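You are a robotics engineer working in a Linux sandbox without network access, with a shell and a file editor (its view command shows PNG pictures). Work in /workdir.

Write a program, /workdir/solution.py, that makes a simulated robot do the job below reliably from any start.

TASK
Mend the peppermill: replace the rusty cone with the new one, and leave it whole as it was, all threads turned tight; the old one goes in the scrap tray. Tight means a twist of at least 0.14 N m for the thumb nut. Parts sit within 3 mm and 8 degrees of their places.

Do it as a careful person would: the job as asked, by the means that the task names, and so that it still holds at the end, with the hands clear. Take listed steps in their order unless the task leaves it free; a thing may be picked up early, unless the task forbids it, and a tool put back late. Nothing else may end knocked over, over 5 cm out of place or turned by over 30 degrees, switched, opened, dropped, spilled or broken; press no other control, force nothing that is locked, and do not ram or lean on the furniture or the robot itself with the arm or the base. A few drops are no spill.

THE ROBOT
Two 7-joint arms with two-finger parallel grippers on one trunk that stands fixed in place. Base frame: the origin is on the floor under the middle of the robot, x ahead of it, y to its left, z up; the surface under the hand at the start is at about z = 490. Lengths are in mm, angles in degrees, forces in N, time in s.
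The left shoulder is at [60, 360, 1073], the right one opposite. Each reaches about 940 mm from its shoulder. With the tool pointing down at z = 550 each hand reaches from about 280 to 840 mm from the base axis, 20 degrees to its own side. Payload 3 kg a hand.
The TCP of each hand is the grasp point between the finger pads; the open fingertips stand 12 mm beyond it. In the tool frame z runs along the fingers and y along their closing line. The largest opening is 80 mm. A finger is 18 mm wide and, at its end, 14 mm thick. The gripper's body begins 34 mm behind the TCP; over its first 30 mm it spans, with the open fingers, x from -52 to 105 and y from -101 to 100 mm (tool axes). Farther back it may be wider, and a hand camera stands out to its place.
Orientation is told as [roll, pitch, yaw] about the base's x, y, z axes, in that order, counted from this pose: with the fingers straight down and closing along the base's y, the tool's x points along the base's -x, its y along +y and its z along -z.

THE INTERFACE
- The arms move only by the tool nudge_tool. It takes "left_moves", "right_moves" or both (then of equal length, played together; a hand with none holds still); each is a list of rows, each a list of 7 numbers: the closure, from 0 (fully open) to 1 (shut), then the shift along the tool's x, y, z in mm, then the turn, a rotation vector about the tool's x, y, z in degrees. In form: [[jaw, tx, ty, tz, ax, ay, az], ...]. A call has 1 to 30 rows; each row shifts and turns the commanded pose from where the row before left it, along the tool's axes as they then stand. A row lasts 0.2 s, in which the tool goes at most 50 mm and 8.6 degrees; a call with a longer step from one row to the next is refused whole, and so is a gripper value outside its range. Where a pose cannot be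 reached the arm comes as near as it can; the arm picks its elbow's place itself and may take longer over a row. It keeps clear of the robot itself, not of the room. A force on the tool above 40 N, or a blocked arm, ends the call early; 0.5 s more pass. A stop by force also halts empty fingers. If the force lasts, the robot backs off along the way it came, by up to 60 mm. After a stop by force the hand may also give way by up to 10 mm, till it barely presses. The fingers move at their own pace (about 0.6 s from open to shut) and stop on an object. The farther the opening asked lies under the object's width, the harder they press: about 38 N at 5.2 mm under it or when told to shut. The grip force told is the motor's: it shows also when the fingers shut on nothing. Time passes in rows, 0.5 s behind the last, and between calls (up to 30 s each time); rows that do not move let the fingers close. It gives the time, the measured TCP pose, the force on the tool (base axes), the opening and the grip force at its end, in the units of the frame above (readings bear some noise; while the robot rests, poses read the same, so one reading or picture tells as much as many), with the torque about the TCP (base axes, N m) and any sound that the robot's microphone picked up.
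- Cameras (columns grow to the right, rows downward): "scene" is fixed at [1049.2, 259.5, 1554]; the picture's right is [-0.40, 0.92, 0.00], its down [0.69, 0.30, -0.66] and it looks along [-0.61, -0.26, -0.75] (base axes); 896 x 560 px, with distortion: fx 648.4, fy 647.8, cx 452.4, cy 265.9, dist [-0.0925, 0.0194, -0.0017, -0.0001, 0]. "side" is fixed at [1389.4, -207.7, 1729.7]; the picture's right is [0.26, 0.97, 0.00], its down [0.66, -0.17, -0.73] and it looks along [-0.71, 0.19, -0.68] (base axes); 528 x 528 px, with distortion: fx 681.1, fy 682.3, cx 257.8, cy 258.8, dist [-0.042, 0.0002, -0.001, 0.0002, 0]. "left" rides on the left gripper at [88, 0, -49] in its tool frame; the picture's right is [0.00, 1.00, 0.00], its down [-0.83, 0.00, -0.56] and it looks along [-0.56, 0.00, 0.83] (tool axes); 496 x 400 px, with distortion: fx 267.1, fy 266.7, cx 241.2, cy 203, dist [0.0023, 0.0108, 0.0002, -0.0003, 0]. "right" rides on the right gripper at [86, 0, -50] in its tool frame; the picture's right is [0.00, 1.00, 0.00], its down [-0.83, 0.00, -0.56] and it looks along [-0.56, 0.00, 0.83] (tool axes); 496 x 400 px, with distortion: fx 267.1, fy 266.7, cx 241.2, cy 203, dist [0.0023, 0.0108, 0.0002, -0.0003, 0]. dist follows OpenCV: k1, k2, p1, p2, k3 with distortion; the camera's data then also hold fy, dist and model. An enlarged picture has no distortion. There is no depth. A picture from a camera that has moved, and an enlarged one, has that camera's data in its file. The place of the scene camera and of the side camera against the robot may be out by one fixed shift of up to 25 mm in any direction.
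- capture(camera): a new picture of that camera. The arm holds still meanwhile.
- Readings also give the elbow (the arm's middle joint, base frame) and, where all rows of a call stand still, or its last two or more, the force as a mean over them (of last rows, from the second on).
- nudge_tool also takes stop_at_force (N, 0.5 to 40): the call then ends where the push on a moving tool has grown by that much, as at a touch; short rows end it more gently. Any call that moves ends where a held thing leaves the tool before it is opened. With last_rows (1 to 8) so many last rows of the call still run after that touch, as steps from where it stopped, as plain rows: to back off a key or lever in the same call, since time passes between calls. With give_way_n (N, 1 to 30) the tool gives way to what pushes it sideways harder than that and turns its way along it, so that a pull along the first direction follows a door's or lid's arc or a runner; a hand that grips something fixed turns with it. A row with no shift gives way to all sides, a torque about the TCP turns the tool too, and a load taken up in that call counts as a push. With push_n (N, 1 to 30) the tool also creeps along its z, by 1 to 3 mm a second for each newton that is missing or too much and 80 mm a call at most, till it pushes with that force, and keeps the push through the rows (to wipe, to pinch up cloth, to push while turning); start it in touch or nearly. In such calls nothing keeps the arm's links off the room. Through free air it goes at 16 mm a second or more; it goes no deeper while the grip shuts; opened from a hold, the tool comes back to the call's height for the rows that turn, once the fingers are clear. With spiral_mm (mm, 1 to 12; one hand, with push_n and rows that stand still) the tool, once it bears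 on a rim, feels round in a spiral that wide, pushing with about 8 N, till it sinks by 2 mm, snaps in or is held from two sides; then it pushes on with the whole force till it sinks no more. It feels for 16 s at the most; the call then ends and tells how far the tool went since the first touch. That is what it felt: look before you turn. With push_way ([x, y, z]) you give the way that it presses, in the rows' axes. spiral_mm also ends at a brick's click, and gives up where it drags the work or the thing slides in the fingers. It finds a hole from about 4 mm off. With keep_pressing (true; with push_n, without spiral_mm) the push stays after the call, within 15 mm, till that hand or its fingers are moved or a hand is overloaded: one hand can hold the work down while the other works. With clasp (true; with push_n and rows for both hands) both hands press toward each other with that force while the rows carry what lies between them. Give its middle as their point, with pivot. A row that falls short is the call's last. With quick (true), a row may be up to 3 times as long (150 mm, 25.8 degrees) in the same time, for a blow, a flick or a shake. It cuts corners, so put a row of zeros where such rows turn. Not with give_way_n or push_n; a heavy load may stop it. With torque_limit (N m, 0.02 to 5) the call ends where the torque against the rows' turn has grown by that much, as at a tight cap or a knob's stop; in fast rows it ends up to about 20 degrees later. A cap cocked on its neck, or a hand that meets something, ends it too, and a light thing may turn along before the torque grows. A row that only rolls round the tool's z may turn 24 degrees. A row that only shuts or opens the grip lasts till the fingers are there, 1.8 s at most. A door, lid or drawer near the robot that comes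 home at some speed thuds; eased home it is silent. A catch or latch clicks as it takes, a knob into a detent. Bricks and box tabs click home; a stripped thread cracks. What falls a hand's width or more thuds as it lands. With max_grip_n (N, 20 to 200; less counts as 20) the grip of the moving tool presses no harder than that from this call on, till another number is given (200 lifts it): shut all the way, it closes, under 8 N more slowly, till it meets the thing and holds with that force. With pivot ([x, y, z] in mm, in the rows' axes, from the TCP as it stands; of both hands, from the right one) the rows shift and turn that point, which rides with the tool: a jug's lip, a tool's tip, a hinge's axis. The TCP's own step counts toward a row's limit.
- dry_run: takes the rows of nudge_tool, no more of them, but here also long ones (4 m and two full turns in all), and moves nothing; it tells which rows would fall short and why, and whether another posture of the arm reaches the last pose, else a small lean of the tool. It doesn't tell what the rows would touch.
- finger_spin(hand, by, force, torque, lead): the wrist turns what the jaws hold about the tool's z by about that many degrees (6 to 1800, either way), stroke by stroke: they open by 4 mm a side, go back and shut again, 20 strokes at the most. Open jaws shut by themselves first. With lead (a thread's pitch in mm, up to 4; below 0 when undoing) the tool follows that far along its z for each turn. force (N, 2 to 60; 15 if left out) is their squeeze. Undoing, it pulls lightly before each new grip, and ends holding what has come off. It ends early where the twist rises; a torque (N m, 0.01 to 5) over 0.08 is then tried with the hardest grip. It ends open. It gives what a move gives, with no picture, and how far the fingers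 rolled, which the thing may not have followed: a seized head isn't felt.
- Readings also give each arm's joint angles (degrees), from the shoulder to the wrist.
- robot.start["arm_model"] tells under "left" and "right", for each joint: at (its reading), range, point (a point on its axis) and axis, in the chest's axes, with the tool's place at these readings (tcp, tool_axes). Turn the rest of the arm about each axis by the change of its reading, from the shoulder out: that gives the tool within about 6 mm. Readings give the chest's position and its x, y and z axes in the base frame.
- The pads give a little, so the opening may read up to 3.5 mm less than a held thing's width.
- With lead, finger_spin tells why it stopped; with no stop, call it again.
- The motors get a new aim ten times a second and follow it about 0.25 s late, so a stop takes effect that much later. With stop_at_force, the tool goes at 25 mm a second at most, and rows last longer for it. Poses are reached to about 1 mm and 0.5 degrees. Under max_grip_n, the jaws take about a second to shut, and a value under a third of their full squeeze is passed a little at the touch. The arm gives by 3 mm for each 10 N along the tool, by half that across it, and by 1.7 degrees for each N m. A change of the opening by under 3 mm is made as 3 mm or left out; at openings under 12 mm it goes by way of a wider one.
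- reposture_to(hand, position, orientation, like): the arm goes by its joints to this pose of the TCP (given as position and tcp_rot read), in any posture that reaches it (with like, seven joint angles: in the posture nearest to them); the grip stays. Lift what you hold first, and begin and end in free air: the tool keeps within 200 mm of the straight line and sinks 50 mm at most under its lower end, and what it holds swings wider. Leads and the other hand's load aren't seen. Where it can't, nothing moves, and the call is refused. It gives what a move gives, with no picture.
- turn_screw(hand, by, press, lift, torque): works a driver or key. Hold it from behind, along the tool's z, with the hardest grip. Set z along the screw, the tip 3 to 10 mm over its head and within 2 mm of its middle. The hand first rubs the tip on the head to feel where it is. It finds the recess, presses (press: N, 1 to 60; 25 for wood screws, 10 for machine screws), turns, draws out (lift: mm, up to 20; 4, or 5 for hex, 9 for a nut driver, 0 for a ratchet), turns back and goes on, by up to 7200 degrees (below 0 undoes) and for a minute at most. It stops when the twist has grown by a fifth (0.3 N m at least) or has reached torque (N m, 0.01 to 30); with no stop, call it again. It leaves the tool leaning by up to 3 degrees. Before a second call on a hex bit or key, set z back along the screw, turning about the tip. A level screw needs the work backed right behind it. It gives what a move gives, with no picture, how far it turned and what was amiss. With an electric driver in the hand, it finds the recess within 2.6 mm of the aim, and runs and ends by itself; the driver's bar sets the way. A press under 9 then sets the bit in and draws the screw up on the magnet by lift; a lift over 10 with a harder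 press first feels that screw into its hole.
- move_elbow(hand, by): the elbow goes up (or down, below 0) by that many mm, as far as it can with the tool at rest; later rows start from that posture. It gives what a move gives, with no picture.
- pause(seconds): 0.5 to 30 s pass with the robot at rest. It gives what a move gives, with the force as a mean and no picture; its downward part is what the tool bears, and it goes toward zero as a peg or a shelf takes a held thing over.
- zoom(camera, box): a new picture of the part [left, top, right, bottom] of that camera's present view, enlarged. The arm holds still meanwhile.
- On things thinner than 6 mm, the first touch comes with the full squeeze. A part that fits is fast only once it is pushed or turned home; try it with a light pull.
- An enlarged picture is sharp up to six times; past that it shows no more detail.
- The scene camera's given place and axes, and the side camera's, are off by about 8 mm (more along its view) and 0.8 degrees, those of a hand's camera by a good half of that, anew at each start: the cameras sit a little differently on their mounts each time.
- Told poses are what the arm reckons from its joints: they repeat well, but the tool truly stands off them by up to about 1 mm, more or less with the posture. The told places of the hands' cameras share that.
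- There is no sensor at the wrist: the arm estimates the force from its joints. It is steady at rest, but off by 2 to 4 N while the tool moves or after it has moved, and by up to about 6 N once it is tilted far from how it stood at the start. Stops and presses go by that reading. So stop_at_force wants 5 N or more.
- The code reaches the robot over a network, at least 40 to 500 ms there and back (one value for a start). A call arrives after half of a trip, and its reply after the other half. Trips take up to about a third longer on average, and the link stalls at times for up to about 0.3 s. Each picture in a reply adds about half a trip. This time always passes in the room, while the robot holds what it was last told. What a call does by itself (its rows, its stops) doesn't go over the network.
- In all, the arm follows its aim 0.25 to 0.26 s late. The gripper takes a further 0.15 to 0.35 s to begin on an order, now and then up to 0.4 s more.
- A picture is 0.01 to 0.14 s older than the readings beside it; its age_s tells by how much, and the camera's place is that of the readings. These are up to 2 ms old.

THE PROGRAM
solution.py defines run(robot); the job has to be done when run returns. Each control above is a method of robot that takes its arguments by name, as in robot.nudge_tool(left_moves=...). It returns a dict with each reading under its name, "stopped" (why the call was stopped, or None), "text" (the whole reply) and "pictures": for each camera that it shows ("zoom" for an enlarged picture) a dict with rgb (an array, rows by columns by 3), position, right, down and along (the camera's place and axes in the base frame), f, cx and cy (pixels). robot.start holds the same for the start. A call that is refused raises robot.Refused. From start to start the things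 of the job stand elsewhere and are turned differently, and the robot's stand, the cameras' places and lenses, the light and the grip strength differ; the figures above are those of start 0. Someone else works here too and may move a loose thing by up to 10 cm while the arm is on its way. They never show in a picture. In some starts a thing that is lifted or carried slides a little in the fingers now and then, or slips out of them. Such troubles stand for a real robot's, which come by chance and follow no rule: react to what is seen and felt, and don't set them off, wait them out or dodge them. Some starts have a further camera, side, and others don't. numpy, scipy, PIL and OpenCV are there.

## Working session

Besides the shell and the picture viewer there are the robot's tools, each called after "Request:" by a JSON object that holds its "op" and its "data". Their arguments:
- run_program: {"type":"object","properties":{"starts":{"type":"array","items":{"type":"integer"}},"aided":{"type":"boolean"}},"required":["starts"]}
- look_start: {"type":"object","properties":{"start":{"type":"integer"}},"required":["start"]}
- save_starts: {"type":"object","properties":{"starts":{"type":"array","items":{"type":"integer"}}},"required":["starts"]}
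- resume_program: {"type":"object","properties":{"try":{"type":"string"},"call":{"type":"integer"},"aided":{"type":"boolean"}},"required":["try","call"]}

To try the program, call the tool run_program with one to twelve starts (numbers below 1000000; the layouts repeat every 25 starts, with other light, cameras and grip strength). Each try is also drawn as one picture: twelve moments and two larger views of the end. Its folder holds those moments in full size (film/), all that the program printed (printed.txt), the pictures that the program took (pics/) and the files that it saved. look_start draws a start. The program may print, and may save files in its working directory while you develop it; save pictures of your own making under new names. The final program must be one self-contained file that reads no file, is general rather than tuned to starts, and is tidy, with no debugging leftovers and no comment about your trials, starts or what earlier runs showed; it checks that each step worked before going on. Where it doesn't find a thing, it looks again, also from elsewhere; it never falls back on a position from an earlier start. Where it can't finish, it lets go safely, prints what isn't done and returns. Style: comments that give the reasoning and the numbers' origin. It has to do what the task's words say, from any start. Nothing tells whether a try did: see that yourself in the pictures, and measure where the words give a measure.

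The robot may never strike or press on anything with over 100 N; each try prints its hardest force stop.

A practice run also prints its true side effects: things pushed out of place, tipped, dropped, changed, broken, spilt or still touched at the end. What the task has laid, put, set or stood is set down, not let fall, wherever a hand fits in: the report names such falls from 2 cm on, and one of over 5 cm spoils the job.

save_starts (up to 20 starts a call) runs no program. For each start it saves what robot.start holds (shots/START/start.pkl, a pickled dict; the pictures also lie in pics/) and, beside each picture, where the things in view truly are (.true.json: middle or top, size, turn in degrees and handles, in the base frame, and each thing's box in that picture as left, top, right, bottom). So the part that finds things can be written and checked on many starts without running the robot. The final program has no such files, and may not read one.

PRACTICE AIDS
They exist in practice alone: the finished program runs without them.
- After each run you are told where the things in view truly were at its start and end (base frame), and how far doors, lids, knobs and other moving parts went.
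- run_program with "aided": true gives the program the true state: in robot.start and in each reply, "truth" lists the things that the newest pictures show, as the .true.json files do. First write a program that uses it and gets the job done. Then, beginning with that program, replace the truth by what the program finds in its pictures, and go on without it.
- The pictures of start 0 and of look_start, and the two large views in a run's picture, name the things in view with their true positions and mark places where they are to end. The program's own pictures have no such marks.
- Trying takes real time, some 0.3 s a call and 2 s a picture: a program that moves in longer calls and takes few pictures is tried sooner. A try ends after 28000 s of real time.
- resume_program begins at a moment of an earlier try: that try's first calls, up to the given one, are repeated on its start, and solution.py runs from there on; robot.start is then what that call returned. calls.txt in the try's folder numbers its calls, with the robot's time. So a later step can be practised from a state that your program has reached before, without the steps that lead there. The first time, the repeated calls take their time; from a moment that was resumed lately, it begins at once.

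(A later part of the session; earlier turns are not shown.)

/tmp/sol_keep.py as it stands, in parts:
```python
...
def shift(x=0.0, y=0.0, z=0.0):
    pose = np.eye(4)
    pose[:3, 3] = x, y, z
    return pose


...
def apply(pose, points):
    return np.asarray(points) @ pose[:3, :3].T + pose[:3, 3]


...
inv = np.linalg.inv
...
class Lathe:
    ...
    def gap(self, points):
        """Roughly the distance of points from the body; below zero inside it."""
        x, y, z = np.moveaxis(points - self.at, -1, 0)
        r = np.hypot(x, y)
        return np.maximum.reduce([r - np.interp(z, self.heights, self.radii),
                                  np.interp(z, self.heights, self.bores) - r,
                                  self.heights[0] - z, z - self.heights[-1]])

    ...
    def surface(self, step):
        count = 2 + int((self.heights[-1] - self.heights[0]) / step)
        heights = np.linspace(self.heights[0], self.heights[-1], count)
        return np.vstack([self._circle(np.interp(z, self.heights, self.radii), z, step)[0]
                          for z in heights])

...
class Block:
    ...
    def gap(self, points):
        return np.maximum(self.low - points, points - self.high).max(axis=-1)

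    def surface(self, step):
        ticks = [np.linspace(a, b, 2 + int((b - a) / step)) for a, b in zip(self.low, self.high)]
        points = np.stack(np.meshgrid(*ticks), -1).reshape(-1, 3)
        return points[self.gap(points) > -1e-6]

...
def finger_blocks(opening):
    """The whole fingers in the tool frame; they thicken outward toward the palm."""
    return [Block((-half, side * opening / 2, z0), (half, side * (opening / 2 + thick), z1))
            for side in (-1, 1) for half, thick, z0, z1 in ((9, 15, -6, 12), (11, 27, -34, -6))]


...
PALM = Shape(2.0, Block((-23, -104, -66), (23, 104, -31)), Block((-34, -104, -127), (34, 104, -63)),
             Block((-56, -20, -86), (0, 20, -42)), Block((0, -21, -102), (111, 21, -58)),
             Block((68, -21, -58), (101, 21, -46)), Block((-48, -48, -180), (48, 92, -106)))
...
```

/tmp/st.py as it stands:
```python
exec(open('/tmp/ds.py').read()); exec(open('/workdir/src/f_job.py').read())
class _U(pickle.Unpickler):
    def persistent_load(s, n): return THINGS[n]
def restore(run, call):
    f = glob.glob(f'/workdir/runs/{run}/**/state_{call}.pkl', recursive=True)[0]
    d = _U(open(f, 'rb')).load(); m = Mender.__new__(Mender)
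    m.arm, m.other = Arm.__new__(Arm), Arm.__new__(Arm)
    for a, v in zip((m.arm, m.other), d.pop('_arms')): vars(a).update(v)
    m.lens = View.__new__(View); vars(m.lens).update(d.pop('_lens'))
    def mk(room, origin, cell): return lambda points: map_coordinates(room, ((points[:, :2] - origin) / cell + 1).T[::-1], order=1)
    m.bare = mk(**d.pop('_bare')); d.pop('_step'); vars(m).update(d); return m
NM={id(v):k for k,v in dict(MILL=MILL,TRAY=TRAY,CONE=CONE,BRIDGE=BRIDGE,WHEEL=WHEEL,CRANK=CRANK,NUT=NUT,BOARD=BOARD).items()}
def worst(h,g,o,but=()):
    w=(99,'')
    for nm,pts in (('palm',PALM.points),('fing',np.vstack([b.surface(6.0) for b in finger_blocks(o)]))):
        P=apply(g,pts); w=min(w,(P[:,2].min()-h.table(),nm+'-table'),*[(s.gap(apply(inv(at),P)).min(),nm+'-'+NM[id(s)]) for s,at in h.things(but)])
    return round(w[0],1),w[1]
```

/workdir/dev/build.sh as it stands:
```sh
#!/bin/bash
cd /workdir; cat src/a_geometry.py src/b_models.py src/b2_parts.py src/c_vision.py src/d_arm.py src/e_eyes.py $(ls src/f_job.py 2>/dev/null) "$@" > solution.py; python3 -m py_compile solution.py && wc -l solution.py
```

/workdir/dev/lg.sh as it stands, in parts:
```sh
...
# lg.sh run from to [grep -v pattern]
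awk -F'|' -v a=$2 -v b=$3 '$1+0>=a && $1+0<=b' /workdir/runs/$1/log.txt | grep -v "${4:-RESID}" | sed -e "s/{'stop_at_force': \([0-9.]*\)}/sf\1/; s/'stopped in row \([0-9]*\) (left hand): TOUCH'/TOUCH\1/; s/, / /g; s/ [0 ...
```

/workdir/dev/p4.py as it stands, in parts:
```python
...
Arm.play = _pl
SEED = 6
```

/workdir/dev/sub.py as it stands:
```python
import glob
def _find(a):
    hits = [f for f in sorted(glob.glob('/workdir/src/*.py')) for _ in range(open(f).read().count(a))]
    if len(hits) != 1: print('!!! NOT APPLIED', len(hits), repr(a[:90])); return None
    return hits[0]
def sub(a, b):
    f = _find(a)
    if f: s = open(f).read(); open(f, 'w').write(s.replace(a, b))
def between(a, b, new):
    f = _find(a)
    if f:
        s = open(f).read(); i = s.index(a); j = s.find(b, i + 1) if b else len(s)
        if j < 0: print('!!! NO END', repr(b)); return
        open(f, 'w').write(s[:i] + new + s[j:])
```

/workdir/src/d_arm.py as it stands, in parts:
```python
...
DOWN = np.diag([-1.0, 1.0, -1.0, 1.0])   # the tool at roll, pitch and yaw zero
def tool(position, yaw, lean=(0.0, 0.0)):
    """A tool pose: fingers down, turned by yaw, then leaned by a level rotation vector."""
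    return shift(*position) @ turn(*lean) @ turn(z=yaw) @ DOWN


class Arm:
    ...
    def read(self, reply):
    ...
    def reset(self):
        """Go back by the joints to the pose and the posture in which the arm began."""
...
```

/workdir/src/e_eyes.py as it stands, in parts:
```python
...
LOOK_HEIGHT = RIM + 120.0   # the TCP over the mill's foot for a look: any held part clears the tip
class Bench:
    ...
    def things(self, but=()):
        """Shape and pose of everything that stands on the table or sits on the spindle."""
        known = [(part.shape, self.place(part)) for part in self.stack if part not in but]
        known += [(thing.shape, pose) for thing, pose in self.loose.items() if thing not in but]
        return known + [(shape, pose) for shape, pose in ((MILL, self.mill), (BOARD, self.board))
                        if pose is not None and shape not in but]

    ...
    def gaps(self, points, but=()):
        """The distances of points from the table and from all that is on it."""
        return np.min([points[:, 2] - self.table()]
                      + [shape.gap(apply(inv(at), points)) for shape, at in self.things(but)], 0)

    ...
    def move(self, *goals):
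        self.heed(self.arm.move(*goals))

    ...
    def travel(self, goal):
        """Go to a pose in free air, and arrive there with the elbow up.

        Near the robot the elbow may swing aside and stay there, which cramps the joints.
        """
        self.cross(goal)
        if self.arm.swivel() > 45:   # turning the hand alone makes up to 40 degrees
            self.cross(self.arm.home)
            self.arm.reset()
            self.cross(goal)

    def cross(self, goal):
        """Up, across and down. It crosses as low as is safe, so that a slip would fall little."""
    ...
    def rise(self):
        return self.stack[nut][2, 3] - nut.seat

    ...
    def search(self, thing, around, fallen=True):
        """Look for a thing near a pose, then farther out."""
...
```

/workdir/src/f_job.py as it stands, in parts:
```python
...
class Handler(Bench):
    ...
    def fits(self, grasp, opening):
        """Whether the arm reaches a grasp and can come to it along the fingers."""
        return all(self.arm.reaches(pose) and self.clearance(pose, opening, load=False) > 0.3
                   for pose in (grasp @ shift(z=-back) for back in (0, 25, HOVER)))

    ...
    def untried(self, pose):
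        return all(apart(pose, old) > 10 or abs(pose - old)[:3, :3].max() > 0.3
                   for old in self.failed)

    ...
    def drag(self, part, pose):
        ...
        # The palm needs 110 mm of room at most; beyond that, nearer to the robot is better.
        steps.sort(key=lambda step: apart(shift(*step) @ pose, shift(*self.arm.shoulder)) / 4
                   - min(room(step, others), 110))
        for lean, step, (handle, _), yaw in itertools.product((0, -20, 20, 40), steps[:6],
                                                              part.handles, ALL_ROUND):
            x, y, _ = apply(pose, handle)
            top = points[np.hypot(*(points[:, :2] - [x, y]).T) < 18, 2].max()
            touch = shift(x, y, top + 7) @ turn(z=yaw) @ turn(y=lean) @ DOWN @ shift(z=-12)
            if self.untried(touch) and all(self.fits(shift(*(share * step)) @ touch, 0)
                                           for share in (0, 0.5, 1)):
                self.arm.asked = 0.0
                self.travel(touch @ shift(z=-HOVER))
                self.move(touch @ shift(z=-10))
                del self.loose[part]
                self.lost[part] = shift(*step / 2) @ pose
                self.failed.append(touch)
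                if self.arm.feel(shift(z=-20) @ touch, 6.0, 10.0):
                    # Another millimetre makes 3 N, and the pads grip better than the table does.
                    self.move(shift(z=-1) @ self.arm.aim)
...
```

View /tmp/m.png

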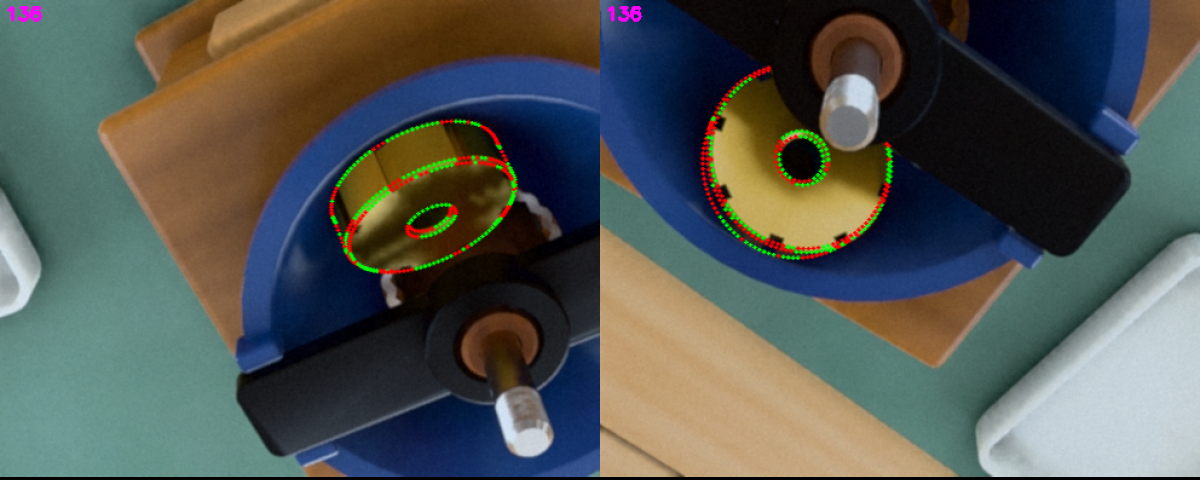

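```bash
cd /workdir && awk -F'|' '($1>=227 && $1<=235) || ($1>=240 && $1<=248) || ($1>=308 && $1<=345)' runs/044_start153/log.txt | grep -v "SEE\|SWIVEL" | sed -e "s/{'stop_at_force': //; s/  */ /g; s/Tz.* o / o /; s/J \[.*[0-9]\]//" | cut -c1-200
```

```text
227|577 LYING bridge at [695. 262. 793.] score 0.65 [694.46 261.41 786.50 y38.6 t0.0] gap -1.0 truth [694.0, 261.0, 790.0] tilt 0 off [0.5 0.4 3. ] 25s
227|577 PLAN proper_grasp none 0.0
227|577 PLAN makeshift_grasp none 24.4
227|577 DO drag bridge
228|611 N15 [688.4, 283.1, 869.0] [-0.1, -19.7, -75.0] F [-1.0, -0.3, 0.6]  o 0.0 31.1  
229|613 N4 [692.4, 269.0, 826.7] [0.2, -19.9, -75.2] F [1.4, 0.4, 0.4]  o 0.0 31.0  
230|615 N16 6.0} [693.2, 267.5, 816.8] [0.3, -20.0, -75.2] F [-0.3, -1.4, -0.3]  o 0.0 31.6  ['stopped in row 8 (left hand): TOUCH']
231|616 N4 [693.3, 267.4, 816.8] [0.3, -20.0, -75.2] F [0.2, -2.0, 2.0]  o 0.0 31.0  
231|616 RESID [-0.61 0.43 -0.86] 0.23
232|620 N13 10.0} [641.4, 297.4, 814.9] [0.3, -19.9, -75.2] F [-0.4, -1.0, -1.0]  o 0.0 30.9  
233|621 N5 [635.8, 315.9, 866.4] [0.2, -19.9, -75.2] F [0.2, -0.5, 1.1]  o 0.0 31.3  
233|621 RESID [ 0.68 -0.17 1.1 ] 0.13
233|621 DO find_lost bridge
234|623 N1 [635.9, 315.9, 866.4] [0.2, -19.9, -75.2] F [0.1, -0.5, 1.2]  o 40.0 0.1  
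234|623 DO search bridge
235|628 N21 [668.6, 276.6, 1083.6] [-0.1, 0.1, -7.9] F [0.7, 0.7, 2.0]  o 40.0 0.1  
235|628 RESID [-0.1 0.21 1.06] 0.14
240|636 LYING bridge at [695. 262. 793.] score 0.65 [694.23 261.53 786.07 y38.7 t0.0] gap -1.0 truth [694.0, 261.0, 790.0] tilt 0 off [0.2 0.5 2.6] 22s
240|636 PLAN proper_grasp none 0.0
240|636 PLAN makeshift_grasp none 24.0
240|636 DO drag bridge
241|671 N19 [677.9, 277.8, 868.6] [0.0, -19.8, -44.9] F [-1.2, -0.4, 1.2]  o 0.0 31.2  
242|672 N4 [689.2, 267.0, 826.2] [0.1, -20.1, -45.1] F [-0.2, -1.3, 0.9]  o 0.0 31.4  
243|675 N16 6.0} [690.4, 266.9, 815.1] [0.1, -20.2, -45.0] F [-1.6, -1.0, 1.4]  o 0.0 31.4  ['stopped in row 10 (left hand): TOUCH']
244|677 N4 [689.6, 266.3, 815.0] [0.1, -20.2, -45.0] F [-0.8, -0.3, 2.5]  o 0.0 30.8  
244|677 RESID [ 0.15 0.06 -0.97] 0.22
245|680 N13 10.0} [638.7, 296.0, 814.0] [0.1, -20.1, -45.0] F [0.3, 1.0, 0.0]  o 0.0 30.8  
246|682 N5 [624.8, 309.5, 865.9] [0.1, -20.1, -45.0] F [-1.1, -1.6, -2.2]  o 0.0 30.7  
246|682 DO find_lost bridge
247|683 N1 [624.8, 309.5, 865.9] [0.1, -20.1, -45.0] F [-1.1, -1.6, -2.3]  o 40.0 0.0  
247|683 DO search bridge
248|687 N18 [668.4, 276.7, 1083.9] [0.2, 0.0, -8.0] F [0.3, 0.0, -1.8]  o 40.0 0.1  
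248|687 RESID [-0.12 0.18 0.76] 0.2
308|950 LYING bridge at [695. 263. 793.] score 0.65 [694.21 261.40 786.18 y38.7 t0.0] gap -0.9 truth [694.0, 261.0, 790.0] tilt 0 off [0.2 0.4 2.7] 22s
308|950 PLAN proper_grasp none 0.0
308|950 PLAN makeshift_grasp none 24.7
308|950 DO drag bridge
309|986 N24 [649.3, 244.3, 869.1] [-0.1, -19.9, -0.1] F [0.4, -1.0, -0.8]  o 0.0 31.3  
309|986 RESID [ 0.87 -0.24 -0.27] 0.17
310|988 N5 [665.3, 244.5, 826.7] [-0.1, -19.9, -0.1] F [-0.1, -1.3, 1.9]  o 0.0 31.0  
311|991 N16 6.0} [668.0, 244.5, 805.6] [-0.1, -19.9, -0.1] F [-0.6, -1.5, 0.8]  o 0.0 30.6  ['stopped in row 14 (left hand): TOUCH']
312|992 N4 [668.1, 244.4, 805.6] [-0.1, -19.9, -0.1] F [-1.2, -1.2, 5.0]  o 0.0 30.9  
312|992 RESID [-0.38 -0.13 -0.92] 0.17
313|996 N13 10.0} [615.1, 274.2, 805.5] [-0.1, -19.9, -0.1] F [1.7, -1.8, 3.7]  o 0.0 31.0  
314|998 N5 [596.3, 274.7, 856.4] [-0.1, -19.9, -0.1] F [-1.8, -1.4, 0.3]  o 0.0 31.2  
314|998 RESID [ 0.98 0.17 -0.26] 0.13
314|998 DO find_lost bridge
315|999 N1 [596.4, 274.6, 856.3] [-0.1, -19.9, -0.1] F [-1.7, -1.4, 0.2]  o 40.0 0.0  
315|999 DO search bridge
316|1003 N15 [667.8, 275.9, 1084.3] [0.1, 0.1, -7.7] F [-0.6, -1.2, -0.6]  o 40.0 0.0  
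316|1003 RESID [ 0.36 -0.55 0.36] 0.14
318|1005 N8 [652.0, 275.1, 1037.4] [0.1, 0.1, -8.2] F [-0.2, -0.8, 1.2]  o 40.0 0.1  
318|1005 RESID [ 0.68 -0.22 0.26] 0.14
320|1011 N22 [652.2, 275.6, 1037.3] [-0.2, 0.0, -128.1] F [-2.3, -0.9, 1.0]  o 40.0 0.0  
320|1011 RESID [-0.02 -0.63 0.36] 0.2
321|1011 LYING bridge at [653. 275. 793.] score 0.70 [652.00 275.17 784.36 y21.1 t0.0] gap 0.0 truth [652.0, 275.0, 790.0] tilt 0 off [-0. 0.2 0.9] 22s
321|1011 PLAN proper_grasp none 0.0
322|1038 N30 [622.6, 264.1, 852.6] [0.1, -4.1, 20.9] F [-0.2, 0.7, 1.1]  o 35.0 0.1  
322|1038 RESID [0.62 0.28 0.58] 0.13
323|1038 GRASP bridge [652.56 276.10 784.02 y21.1 t0.3] tool [627.44 266.42 798.18 21.08 1.32 -3.43] askew 4 truth [652.0, 275.0, 790.0] tilt 0 off [0.6 1.1 0.5]
324|1040 N4 [625.6, 265.6, 825.7] [-0.3, -3.9, 20.9] F [-0.6, -1.0, 1.2]  o 35.0 0.1  
325|1042 N7 7.0} [627.2, 266.2, 798.2] [-0.3, -3.9, 21.0] F [0.1, 0.4, -0.2]  o 35.0 0.1  
326|1044 N2 [627.3, 266.2, 798.3] [-0.3, -3.9, 21.0] F [0.1, 0.4, -0.2]  o 35.0 0.0  
327|1045 N1 [627.3, 266.6, 797.5] [0.0, -3.4, 21.0] F [-0.6, 0.9, -0.3]  o 21.5 39.8  
328|1047 N7 10.0} [625.9, 265.5, 826.1] [0.0, -3.4, 20.9] F [-1.0, -1.0, -0.5]  o 21.5 39.8  
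329|1047 HOLD bridge [-27.09 0.04 0.59 -0.08 3.73 0. ] -> [-27.31 0.47 0.25 -0.11 3.59 0.07]
329|1047 DO set_on_table bridge
329|1047 FOOTING 0
330|1055 N30 [648.5, 415.3, 909.1] [0.0, -3.8, -158.8] F [-0.3, -0.7, -1.8]  o 21.5 39.9  
331|1057 N5 [648.3, 414.8, 833.9] [0.0, -3.8, -158.8] F [-2.4, 0.8, -0.8]  o 21.5 40.1  
332|1059 N9 6.0} [647.9, 415.0, 794.1] [0.3, -3.5, -158.8] F [-2.0, -1.8, -1.7]  o 21.5 40.0  
333|1061 N7 6.0} [648.1, 415.6, 784.1] [0.3, -3.4, -158.8] F [-2.1, -1.6, 1.0]  o 21.5 40.0  
333|1061 CONTACT -inf
334|1062 N1 [648.1, 415.6, 784.1] [0.3, -3.4, -158.8] F [-2.2, -1.2, 2.6]  o 35.5 0.0  
335|1064 N5 [648.0, 414.9, 838.9] [0.3, -3.4, -158.8] F [-0.2, -0.6, 0.2]  o 35.5 0.0  
335|1064 DO pick_up bridge
335|1064 DO find_lost bridge
336|1066 N1 [648.0, 414.9, 838.8] [0.3, -3.4, -158.8] F [-0.3, -0.6, 0.2]  o 40.6 0.1  
336|1066 DO search bridge
337|1072 N30 [622.4, 404.8, 1085.0] [-0.1, -0.1, 4.7] F [-0.4, -1.5, 1.3]  o 40.6 0.0  
338|1073 N2 [622.7, 405.1, 1083.9] [-0.1, -0.1, 4.6] F [-0.4, -1.8, 0.9]  o 40.6 0.1  
338|1073 RESID [ 0.33 -0.03 0.76] 0.14
340|1076 N8 [637.2, 413.0, 1037.7] [-0.1, -0.1, 5.1] F [-0.8, -0.9, 1.2]  o 40.6 0.1  
340|1076 RESID [ 0.75 -0.63 -0.04] 0.14
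342|1081 N18 [637.9, 413.4, 1037.7] [-0.1, 0.1, -114.7] F [1.9, -0.7, -0.3]  o 40.6 0.0  
343|1081 LYING bridge at [638. 414. 793.] score 0.78 [623.35 405.35 770.66 y21.3 t0.0] gap 0.0 truth [623.0, 406.0, 776.0] tilt 0 off [ 0.4 -0.7 1.2] 22s
344|1104 N16 [623.1, 404.9, 839.4] [-0.1, 0.2, -158.6] F [-0.2, -1.6, 1.5]  o 40.6 0.1  
344|1104 RESID [-0.4 0.32 0.76] 0.22
345|1104 GRASP bridge [622.54 405.44 770.33 y-158.7 t0.3] tool [ 622.61 405.43 784.83 -158.71 0.03 0.28] askew 0 truth [623.0, 406.0, 776.0] tilt 0 off [-0.4 -0.6 0.8]
```

```bash
cd /workdir && cat > /tmp/t4.py <<'E'
exec(open('/tmp/st.py').read())
m=restore('044_start153',227)
for k,v in m.loose.items(): print(k.name, ypr(v))
def P(p,r): 
    T=shift(*p); T[:3,:3]=Rotation.from_euler('xyz',r,degrees=True).as_matrix(); return T@DOWN
for p,r in (((693.2,267.5,816.8),(0.3,-20,-75.2)),((690.4,266.9,815.1),(0.1,-20.2,-45)),((668,244.5,805.6),(0,-20,0))):
    g=P(p,r)
    for nm,pts in (('palm',PALM.points),('fing',np.vstack([b.surface(2.0) for b in finger_blocks(0)]))):
        Q=apply(g,pts); print(nm,[(NM[id(s)],round(s.gap(apply(inv(at),Q)).min(),1)) for s,at in m.things()], Q[:,2].min().round(1))
E
python3 /tmp/t4.py; grep -h "TOUCH" runs/044_start153/log.txt | awk -F'|' '$1>227 && $1<312' | sed -e "s/{'stop_at_force': //; s/  */ /g; s/Tz.* o / o /; s/J \[.*[0-9]\]//" | cut -c1-140
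```

```text
scrap tray [684.71 -24.31 784.36  91.26   0.  ]
new cone [742.78 315.64 784.36  77.99   0.  ]
thumb nut [559.03 229.15 770.41 170.14   0.  ]
crank [559.03 149.15 771.23 175.65   2.5 ]
setting wheel [543.03 309.15 770.49  85.14   0.  ]
bridge [694.46 261.41 786.5   38.65   0.  ]
palm [('CONE', np.float64(54.1)), ('TRAY', np.float64(204.3)), ('CONE', np.float64(10.0)), ('NUT', np.float64(47.5)), ('CRANK', np.float64(77.3)), ('WHEEL', np.float64(57.1)), ('BRIDGE', np.float64(38.4)), ('MILL', np.float64(1.0)), ('BOARD', np.float64(41.0))] 825.4
fing [('CONE', np.float64(79.7)), ('TRAY', np.float64(230.5)), ('CONE', np.float64(29.0)), ('NUT', np.float64(110.4)), ('CRANK', np.float64(113.5)), ('WHEEL', np.float64(104.0)), ('BRIDGE', np.float64(2.9)), ('MILL', np.float64(6.8)), ('BOARD', np.float64(18.0))] 802.4
palm [('CONE', np.float64(60.1)), ('TRAY', np.float64(165.9)), ('CONE', np.float64(14.1)), ('NUT', np.float64(43.4)), ('CRANK', np.float64(58.7)), ('WHEEL', np.float64(42.9)), ('BRIDGE', np.float64(36.7)), ('MILL', np.float64(-0.2)), ('BOARD', np.float64(39.0))] 823.4
fing [('CONE', np.float64(85.5)), ('TRAY', np.float64(221.1)), ('CONE', np.float64(37.0)), ('NUT', np.float64(100.5)), ('CRANK', np.float64(109.0)), ('WHEEL', np.float64(104.2)), ('BRIDGE', np.float64(1.2)), ('MILL', np.float64(9.2)), ('BOARD', np.float64(16.3))] 800.7
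palm [('CONE', np.float64(57.7)), ('TRAY', np.float64(119.6)), ('CONE', np.float64(56.3)), ('NUT', np.float64(21.6)), ('CRANK', np.float64(61.4)), ('WHEEL', np.float64(33.8)), ('BRIDGE', np.float64(32.6)), ('MILL', np.float64(-0.6)), ('BOARD', np.float64(34.4))] 814.3
fing [('CONE', np.float64(80.5)), ('TRAY', np.float64(196.6)), ('CONE', np.float64(70.9)), ('NUT', np.float64(85.0)), ('CRANK', np.float64(94.3)), ('WHEEL', np.float64(92.3)), ('BRIDGE', np.float64(-1.3)), ('MILL', np.float64(22.1)), ('BOARD', np.float64(6.9))] 791.2
230|615 N16 6.0} [693.2, 267.5, 816.8] [0.3, -20.0, -75.2] F [-0.3, -1.4, -0.3]  o 0.0 31.6  ['stopped in row 8 (left hand): TOUCH']
243|675 N16 6.0} [690.4, 266.9, 815.1] [0.1, -20.2, -45.0] F [-1.6, -1.0, 1.4]  o 0.0 31.4  ['stopped in row 10 (left hand): TOUCH']
256|734 N16 6.0} [717.4, 284.1, 811.9] [0.0, -20.2, -105.2] F [0.3, -1.2, 1.2]  o 0.0 31.3  ['stopped in row 9 (left hand): TOUCH']
269|795 N16 6.0} [688.2, 262.6, 815.7] [0.2, -20.2, -14.9] F [-1.8, -0.1, -0.1]  o 0.0 30.5  ['stopped in row 8 (left hand): TOUCH']
285|868 N16 6.0} [714.5, 284.4, 812.4] [0.0, -20.2, -75.0] F [-1.0, 0.6, 1.2]  o 0.0 30.8  ['stopped in row 12 (left hand): TOUCH']
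298|929 N16 6.0} [711.5, 282.5, 812.5] [0.0, -20.2, -45.1] F [-0.3, -0.8, -0.6]  o 0.0 30.7  ['stopped in row 11 (left hand): TOUCH']
311|991 N16 6.0} [668.0, 244.5, 805.6] [-0.1, -19.9, -0.1] F [-0.6, -1.5, 0.8]  o 0.0 30.6  ['stopped in row 14 (left hand): TOUCH']
```

```bash
cd /workdir && cat > /tmp/ed.py <<'E'
exec(open('/workdir/dev/sub.py').read())
sub('''            if self.untried(touch) and all(self.fits(shift(*(share * step)) @ touch, 0)
                                           for share in (0, 0.5, 1)):
''', '''            # The hand will go 8 mm lower than that, and the palm needs room to follow.
            if self.untried(touch) and all(
                    self.fits(at, 0) and self.gaps(apply(at, PALM.points)).min() > 10
                    for at in (shift(*(share * step)) @ touch for share in (0, 0.5, 1))):
''')
sub('''            self.cross(self.arm.home)
            self.arm.reset()
''', '''            # Cramped like that, the arm has to fold before it can rise.
            self.cross(tool((*self.arm.home[:2, 3], self.mill[2, 3] + LOOK_HEIGHT), 0))
            self.move(self.arm.home)
            self.arm.reset()
''')
E
python3 /tmp/ed.py; sed -i 's/^SEED = 6/SEED = 7/' dev/p4.py; dev/build.sh dev/debug.py dev/p3.py dev/p4.py dev/p5.py
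```

```text
2189 solution.py
```

Request:
{"op": "run_program", "data": {"starts": [176,177,180,183,185,189,194,198], "aided": true}}

```text
start 176: the program ran to its end; ended at 931 s after 399 calls; force stops 0; side effects: none; picture: runs/045_start176/film.png
truly, at the start (base frame, mm): peppermill middle [759.0, 104.0, 866.0], turned -114.0 degrees; new cone middle [765.0, 272.0, 806.0], turned -56.0 degrees; mill bridge middle [763.0, 102.0, 908.0], turned -114.0 degrees; setting wheel middle [763.0, 102.0, 921.0], turned -114.0 degrees; mill crank middle [747.0, 65.0, 946.0], turned -114.0 degrees; thumb nut middle [763.0, 102.0, 951.0], turned -114.0 degrees; rusty cone middle [763.0, 102.0, 894.0], turned -114.0 degrees; scrap tray top [729.0, -72.0, 788.0], turned -90.0 degrees; scrap tray middle [729.0, -72.0, 795.0], turned -90.0 degrees
truly, at the end (base frame, mm): peppermill middle [759.0, 105.0, 866.0], turned -114.0 degrees; new cone middle [763.0, 102.0, 894.0], turned -55.0 degrees; mill bridge middle [763.0, 102.0, 908.0], turned -114.0 degrees; setting wheel middle [763.0, 103.0, 921.0], turned -90.0 degrees; mill crank middle [745.0, 67.0, 945.0], turned -117.0 degrees; thumb nut middle [763.0, 103.0, 951.0], turned -146.0 degrees; rusty cone middle [728.0, -72.0, 810.0], turned -102.0 degrees; scrap tray top [729.0, -72.0, 788.0], turned -90.0 degrees
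Trying again: the thumb nut slipped out of the fingers.
Trying again: the setting wheel slipped out of the fingers.
Trying again: the rusty cone slipped out of the fingers.
Trying again: the bridge slipped out of the fingers.
Trying again: the thumb nut slipped out of the fingers.
The mill is mended.

start 177: the program ran to its end; ended at 879 s after 305 calls; force stops 0; side effects: none; picture: runs/045_start177/film.png
truly, at the start (base frame, mm): peppermill middle [767.0, 52.0, 866.0], turned -72.0 degrees; new cone middle [708.0, 185.0, 806.0], turned -11.0 degrees; mill bridge middle [771.0, 54.0, 908.0], turned -72.0 degrees; setting wheel middle [771.0, 54.0, 921.0], turned -72.0 degrees; mill crank middle [784.0, 15.0, 946.0], turned -72.0 degrees; thumb nut middle [771.0, 54.0, 951.0], turned -72.0 degrees; rusty cone middle [771.0, 54.0, 894.0], turned -72.0 degrees; scrap tray top [700.0, -100.0, 788.0], turned -83.0 degrees; scrap tray middle [700.0, -100.0, 795.0], turned -83.0 degrees; green work board middle [757.0, 66.0, 777.0], turned -83.0 degrees
truly, at the end (base frame, mm): peppermill middle [767.0, 53.0, 866.0], turned -72.0 degrees; new cone middle [783.0, 61.0, 896.0], turned 73.0 degrees; mill bridge middle [531.0, -91.0, 776.0], turned -27.0 degrees; setting wheel middle [563.0, -11.0, 775.0], turned -71.0 degrees; mill crank middle [510.0, 152.0, 789.0], turned -160.0 degrees; thumb nut middle [547.0, 86.0, 781.0], turned -177.0 degrees; rusty cone middle [701.0, -99.0, 810.0], turned -111.0 degrees; scrap tray top [701.0, -100.0, 788.0], turned -83.0 degrees; green work board middle [757.0, 66.0, 777.0], turned -83.0 degrees
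Trying again: the crank slipped out of the fingers.
Trying again: the setting wheel slipped out of the fingers.
Trying again: the fingers met something at the setting wheel.
Trying again: the new cone slipped out of the fingers.
Stopped: the hand cannot get at the new cone. Not done: put on the new cone, put on the bridge, put on the setting wheel, put on the crank, screw the thumb nut on tight.

start 180: the program ran to its end; ended at 345 s after 136 calls; force stops 0; side effects: none; picture: runs/045_start180/film.png
truly, at the start (base frame, mm): peppermill middle [805.0, 151.0, 866.0], turned -110.0 degrees; new cone middle [724.0, 280.0, 806.0], turned -92.0 degrees; mill bridge middle [809.0, 149.0, 908.0], turned -110.0 degrees; setting wheel middle [809.0, 149.0, 921.0], turned -110.0 degrees; mill crank middle [796.0, 111.0, 946.0], turned -110.0 degrees; thumb nut middle [809.0, 149.0, 951.0], turned -110.0 degrees; rusty cone middle [810.0, 149.0, 894.0], turned -110.0 degrees; scrap tray top [677.0, -27.0, 788.0], turned -92.0 degrees; scrap tray middle [677.0, -27.0, 795.0], turned -92.0 degrees
truly, at the end (base frame, mm): peppermill middle [804.0, 153.0, 866.0], turned -109.0 degrees; new cone middle [724.0, 280.0, 806.0], turned -92.0 degrees; mill bridge middle [809.0, 151.0, 908.0], turned -109.0 degrees; setting wheel middle [781.0, 149.0, 896.0], turned -121.0 degrees; mill crank middle [565.0, 316.0, 789.0], turned 72.0 degrees; thumb nut middle [553.0, 181.0, 781.0], turned 145.0 degrees; rusty cone middle [809.0, 151.0, 894.0], turned -110.0 degrees; scrap tray top [677.0, -27.0, 788.0], turned -92.0 degrees
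Trying again: the setting wheel slipped out of the fingers.
Stopped: the hand cannot get at the setting wheel. Not done: take off the setting wheel, take off the bridge, put the rusty cone in the tray, put on the new cone, put on the bridge, put on the setting wheel, put on the crank, screw the thumb nut on tight.

start 183: the program ran to its end; ended at 762 s after 379 calls; force stops 0; side effects: none; picture: runs/045_start183/film.png
truly, at the start (base frame, mm): peppermill middle [768.0, 14.0, 866.0], turned -118.0 degrees; new cone middle [789.0, 163.0, 806.0], turned -138.0 degrees; mill bridge middle [771.0, 12.0, 908.0], turned -118.0 degrees; setting wheel middle [771.0, 12.0, 921.0], turned -118.0 degrees; mill crank middle [752.0, -24.0, 946.0], turned -118.0 degrees; thumb nut middle [771.0, 12.0, 951.0], turned -118.0 degrees; rusty cone middle [772.0, 12.0, 894.0], turned -118.0 degrees; scrap tray top [731.0, -153.0, 788.0], turned -87.0 degrees; scrap tray middle [731.0, -153.0, 795.0], turned -87.0 degrees
truly, at the end (base frame, mm): peppermill middle [767.0, 16.0, 866.0], turned -118.0 degrees; new cone middle [771.0, 14.0, 894.0], turned -137.0 degrees; mill bridge middle [771.0, 14.0, 908.0], turned -118.0 degrees; setting wheel middle [771.0, 13.0, 921.0], turned -121.0 degrees; mill crank middle [750.0, -21.0, 945.0], turned -121.0 degrees; thumb nut middle [771.0, 14.0, 951.0], turned 177.0 degrees; rusty cone middle [705.0, -152.0, 810.0], turned -117.0 degrees; scrap tray top [731.0, -153.0, 788.0], turned -87.0 degrees
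Trying again: the crank slipped out of the fingers.
The mill is mended.

start 185: the program ran to its end; ended at 940 s after 379 calls; force stops 0; side effects: none; picture: runs/045_start185/film.png
truly, at the start (base frame, mm): peppermill middle [731.0, 78.0, 866.0], turned -92.0 degrees; new cone middle [741.0, 366.0, 782.0], turned 141.0 degrees; mill bridge middle [736.0, 78.0, 908.0], turned -92.0 degrees; setting wheel middle [736.0, 78.0, 921.0], turned -92.0 degrees; mill crank middle [734.0, 38.0, 946.0], turned -92.0 degrees; thumb nut middle [736.0, 78.0, 951.0], turned -92.0 degrees; rusty cone middle [736.0, 78.0, 894.0], turned -92.0 degrees; scrap tray top [678.0, -46.0, 788.0], turned -92.0 degrees; scrap tray middle [678.0, -46.0, 795.0], turned -92.0 degrees; green work board middle [759.0, 109.0, 777.0], turned -92.0 degrees
truly, at the end (base frame, mm): peppermill middle [732.0, 78.0, 866.0], turned -92.0 degrees; new cone middle [737.0, 78.0, 894.0], turned 175.0 degrees; mill bridge middle [737.0, 79.0, 908.0], turned -92.0 degrees; setting wheel middle [718.0, 75.0, 900.0], turned -84.0 degrees; mill crank middle [520.0, 191.0, 789.0], turned 179.0 degrees; thumb nut middle [560.0, 110.0, 781.0], turned 5.0 degrees; rusty cone middle [679.0, -46.0, 810.0], turned -72.0 degrees; scrap tray top [678.0, -46.0, 788.0], turned -92.0 degrees; green work board middle [759.0, 109.0, 777.0], turned -92.0 degrees
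Trying again: the thumb nut slipped out of the fingers.
Trying again: the crank slipped out of the fingers.
Trying again: the setting wheel slipped out of the fingers.
Trying again: the bridge slipped out of the fingers.
Trying again: the setting wheel slipped out of the fingers.
Trying again: the setting wheel slipped out of the fingers.
Stopped: the hand cannot get at the setting wheel. Not done: put on the setting wheel, put on the crank, screw the thumb nut on tight.

start 189: the program ran to its end; ended at 810 s after 406 calls; force stops 0; side effects: mill cone old was dropped, not set down; picture: runs/045_start189/film.png
truly, at the start (base frame, mm): peppermill middle [688.0, -26.0, 866.0], turned -77.0 degrees; new cone middle [728.0, 105.0, 806.0], turned -108.0 degrees; mill bridge middle [693.0, -25.0, 908.0], turned -77.0 degrees; setting wheel middle [693.0, -25.0, 921.0], turned -77.0 degrees; mill crank middle [702.0, -64.0, 946.0], turned -77.0 degrees; thumb nut middle [693.0, -25.0, 951.0], turned -77.0 degrees; rusty cone middle [692.0, -25.0, 894.0], turned -77.0 degrees; scrap tray top [676.0, -188.0, 788.0], turned -85.0 degrees; scrap tray middle [676.0, -188.0, 795.0], turned -85.0 degrees; green work board middle [737.0, -25.0, 777.0], turned -85.0 degrees
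truly, at the end (base frame, mm): peppermill middle [687.0, -27.0, 866.0], turned -77.0 degrees; new cone middle [692.0, -26.0, 894.0], turned -107.0 degrees; mill bridge middle [691.0, -26.0, 908.0], turned -77.0 degrees; setting wheel middle [692.0, -26.0, 921.0], turned -71.0 degrees; mill crank middle [700.0, -65.0, 945.0], turned -78.0 degrees; thumb nut middle [692.0, -26.0, 951.0], turned -50.0 degrees; rusty cone middle [646.0, -176.0, 810.0], turned -106.0 degrees; scrap tray top [676.0, -188.0, 788.0], turned -85.0 degrees; green work board middle [737.0, -25.0, 777.0], turned -85.0 degrees
Trying again: the rusty cone slipped out of the fingers.
Trying again: the rusty cone slipped out of the fingers.
Trying again: the bridge slipped out of the fingers.
Trying again: the thumb nut slipped out of the fingers.
The mill is mended.

start 194: the program ran to its end; ended at 1112 s after 468 calls; force stops 0; side effects: mill cone was dropped, not set down; mill bridge was dropped, not set down; picture: runs/045_start194/film.png
truly, at the start (base frame, mm): peppermill middle [715.0, 42.0, 866.0], turned -79.0 degrees; new cone middle [719.0, 216.0, 806.0], turned -85.0 degrees; mill bridge middle [720.0, 43.0, 908.0], turned -79.0 degrees; setting wheel middle [720.0, 43.0, 921.0], turned -79.0 degrees; mill crank middle [727.0, 4.0, 946.0], turned -79.0 degrees; thumb nut middle [720.0, 43.0, 951.0], turned -79.0 degrees; rusty cone middle [720.0, 43.0, 894.0], turned -79.0 degrees; scrap tray top [700.0, -122.0, 788.0], turned -80.0 degrees; scrap tray middle [700.0, -122.0, 795.0], turned -80.0 degrees
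truly, at the end (base frame, mm): peppermill middle [715.0, 42.0, 866.0], turned -80.0 degrees; new cone middle [719.0, 42.0, 894.0], turned -86.0 degrees; mill bridge middle [719.0, 43.0, 908.0], turned -80.0 degrees; setting wheel middle [719.0, 42.0, 921.0], turned -79.0 degrees; mill crank middle [724.0, 3.0, 945.0], turned -83.0 degrees; thumb nut middle [719.0, 43.0, 951.0], turned -77.0 degrees; rusty cone middle [676.0, -127.0, 810.0], turned -79.0 degrees; scrap tray top [701.0, -122.0, 788.0], turned -80.0 degrees
Trying again: the new cone slipped out of the fingers.
Trying again: the new cone slipped out of the fingers.
Trying again: the new cone slipped out of the fingers.
Trying again: the bridge slipped out of the fingers.
Trying again: the bridge slipped out of the fingers.
Trying again: the bridge slipped out of the fingers.
The mill is mended.

start 198: the program ran to its end; ended at 780 s after 418 calls; force stops 1, the hardest at 40 N; side effects: none; picture: runs/045_start198/film.png
truly, at the start (base frame, mm): peppermill middle [792.0, 77.0, 866.0], turned -132.0 degrees; new cone middle [771.0, 257.0, 806.0], turned 117.0 degrees; mill bridge middle [796.0, 74.0, 908.0], turned -132.0 degrees; setting wheel middle [796.0, 74.0, 921.0], turned -132.0 degrees; mill crank middle [769.0, 44.0, 946.0], turned -132.0 degrees; thumb nut middle [796.0, 74.0, 951.0], turned -132.0 degrees; rusty cone middle [796.0, 74.0, 894.0], turned -132.0 degrees; scrap tray top [728.0, -101.0, 788.0], turned -92.0 degrees; scrap tray middle [728.0, -101.0, 795.0], turned -92.0 degrees
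truly, at the end (base frame, mm): peppermill middle [793.0, 77.0, 866.0], turned -131.0 degrees; new cone middle [797.0, 75.0, 894.0], turned 117.0 degrees; mill bridge middle [797.0, 75.0, 908.0], turned -131.0 degrees; setting wheel middle [797.0, 74.0, 921.0], turned -133.0 degrees; mill crank middle [769.0, 45.0, 945.0], turned -133.0 degrees; thumb nut middle [796.0, 74.0, 951.0], turned 136.0 degrees; rusty cone middle [703.0, -100.0, 810.0], turned -132.0 degrees; scrap tray top [728.0, -101.0, 788.0], turned -92.0 degrees
Trying again: the thumb nut slipped out of the fingers.
Trying again: the new cone slipped out of the fingers.
Trying again: the crank slipped out of the fingers.
The mill is mended.
```

```bash
cd /workdir && cat > /tmp/slips.py <<'E'
import glob,re,numpy as np,sys
n=0
for d in sorted(glob.glob('/workdir/runs/0*')):
    if int(d.split('/')[-1][:3])<13: continue
    try: L=open(d+'/log.txt').read().split('\n')
    except Exception: continue
    mill=None
    for i,l in enumerate(L):
        m=re.search(r'CAL .*\[([\d.-]+) ([\d.-]+) ([\d.]+) y',l)
        if m: mill=np.array([float(x) for x in m.groups()])
        if 'SETBACK' in l and 'slipped' in l and mill is not None and not any('INJECT' in x for x in L[max(0,i-8):i]):
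            mv=[x for x in L[max(0,i-12):i] if re.search(r'\| *\d+ +[NR]\d',x.replace('|','| ',1))]
            pos=lambda x: np.array([float(v) for v in re.search(r'\[([\d.-]+), ([\d.-]+), ([\d.]+)\]',x).groups()])-mill
            ly=next((x for x in L[i:i+60] if 'LYING' in x and 'truth' in x),'')
            t=re.search(r'truth \[([\d.-]+), ([\d.-]+), ([\d.]+)\]',ly)
            t=(np.array([float(v) for v in t.groups()])-mill) if t else None
            f=lambda p: 'r%3.0f z%3.0f'%(np.hypot(*p[:2]),p[2]) if p is not None else '-'
            print(d.split('/')[-1],l.split('|')[0],l.split('the ')[1][:9],'from',f(pos(mv[-2])) if len(mv)>1 else '','stop',f(pos(mv[-1])),'landed',f(t), re.search(r'N\d+|R\d+',mv[-1]).group(0), (re.search(r'in row (\d+)',mv[-1]) or [0,'-'])[1]); n+=1
print(n)
E
python3 /tmp/slips.py
```

```text
015_start0 173 rusty con from r  1 z133 stop r  1 z160 landed - N18 9
015_start8 217 thumb nut from r179 z 25 stop r180 z202 landed - N30 5
016_start0 155 new cone  from r122 z 45 stop r122 z 70 landed - N4 4
016_start8 172 bridge sl from r273 z 25 stop r 58 z238 landed - N16 13
017_start12 101 crank sli from r  4 z182 stop r 62 z197 landed - N30 9
017_start15 228 thumb nut from r162 z  0 stop r162 z 26 landed - N4 4
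017_start23 119 setting w from r  2 z182 stop r 23 z197 landed - N19 5
021_start3 87 thumb nut from r  0 z191 stop r134 z191 landed - N30 23
022_start6 158 thumb nut from r182 z  1 stop r183 z 26 landed r178 z -4 N6 6
022_start6 240 bridge sl from r  0 z183 stop r274 z 50 landed r274 z -9 N19 18
024_start14 173 bridge sl from r274 z 50 stop r273 z 26 landed r273 z -9 N9 6
024_start23 173 bridge sl from r318 z 37 stop r319 z 58 landed r317 z -9 N12 5
024_start23 265 new cone  from r185 z 70 stop r185 z207 landed r185 z 21 N14 5
024_start5 180 bridge sl from r273 z 25 stop r124 z191 landed r149 z  5 N21 14
024_start8 180 setting w from r  2 z146 stop r  3 z160 landed - N9 5
026_start14 111 crank sli from r  1 z182 stop r 84 z196 landed r141 z -3 N24 9
026_start16 141 rusty con from r  1 z133 stop r  1 z196 landed r180 z 26 N18 14
026_start5 94 thumb nut from r  1 z191 stop r258 z 51 landed r255 z -4 N15 15
026_start5 153 bridge sl from r286 z 50 stop r287 z 21 landed r288 z -9 N9 7
032_start6 252 bridge sl from r169 z 21 stop r174 z 49 landed r166 z  6 N7 7
032_start9 136 setting w from r254 z 49 stop r254 z 37 landed r253 z -9 N9 3
036_start101 90 thumb nut from r  1 z191 stop r162 z 51 landed r162 z -4 N21 21
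036_start102 129 bridge sl from r  3 z132 stop r  3 z183 landed - N12 12
036_start105 175 bridge sl from r285 z  0 stop r285 z 28 landed r285 z -8 N7 7
036_start105 209 bridge sl from r287 z  0 stop r287 z 24 landed r288 z -8 N7 6
037_start102 131 bridge sl from r  2 z183 stop r124 z198 landed r193 z  5 N20 7
038_start114 175 bridge sl from r273 z 28 stop r273 z144 landed r273 z -9 N16 4
038_start114 190 bridge sl from r273 z 29 stop r201 z192 landed r250 z -9 N16 9
038_start114 205 bridge sl from r251 z 28 stop r250 z143 landed r244 z -9 N15 4
038_start116 142 rusty con from r  1 z133 stop r  1 z153 landed r174 z 22 N18 7
038_start119 104 crank sli from r  0 z183 stop r 71 z197 landed r 28 z136 N24 8
038_start119 265 new cone  from r 17 z200 stop r 17 z152 landed - N14 13
038_start119 276 new cone  from r 17 z133 stop r 17 z182 landed - N18 11
038_start120 192 setting w from r241 z 27 stop r241 z143 landed r241 z-10 N15 4
038_start120 241 thumb nut from r167 z 28 stop r140 z196 landed r169 z -4 N14 8
038_start122 130 bridge sl from r  1 z183 stop r263 z197 landed r250 z -8 N19 10
038_start122 239 setting w from r196 z 28 stop r196 z 33 landed r196 z -9 N14 1
038_start123 227 thumb nut from r199 z 29 stop r198 z181 landed r250 z -2 N14 5
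039_start138 130 crank sli from r503 z316 stop r202 z216 landed r200 z  4 R15 -
039_start141 249 new cone  from r193 z 45 stop r193 z 73 landed r194 z 21 N7 7
039_start145 110 thumb nut from r219 z 28 stop r163 z 51 landed r174 z -4 N12 11
039_start145 246 rusty con from r  0 z133 stop r  1 z158 landed - N18 9
043_start138 244 new cone  from r181 z 45 stop r181 z 71 landed r182 z 21 N7 7
044_start162 247 bridge sl from r352 z  0 stop r352 z 28 landed r354 z -9 N7 7
045_start176 223 bridge sl from r274 z 28 stop r274 z177 landed r274 z -8 N27 5
045_start176 288 thumb nut from r162 z  1 stop r162 z 20 landed r155 z -3 N7 5
045_start185 90 thumb nut from r  1 z191 stop r 53 z191 landed r 24 z114 N21 5
045_start185 279 bridge sl from r272 z 28 stop r272 z188 landed r268 z -8 N16 5
045_start194 278 bridge sl from r145 z 42 stop r145 z187 landed r145 z  5 N13 4
045_start194 292 bridge sl from r145 z 14 stop r145 z 30 landed r137 z  5 N7 5
045_start198 88 thumb nut from r  1 z186 stop r  0 z198 landed - N4 4
045_start198 253 crank sli from r222 z 29 stop r213 z192 landed r255 z  5 N16 7
52
```

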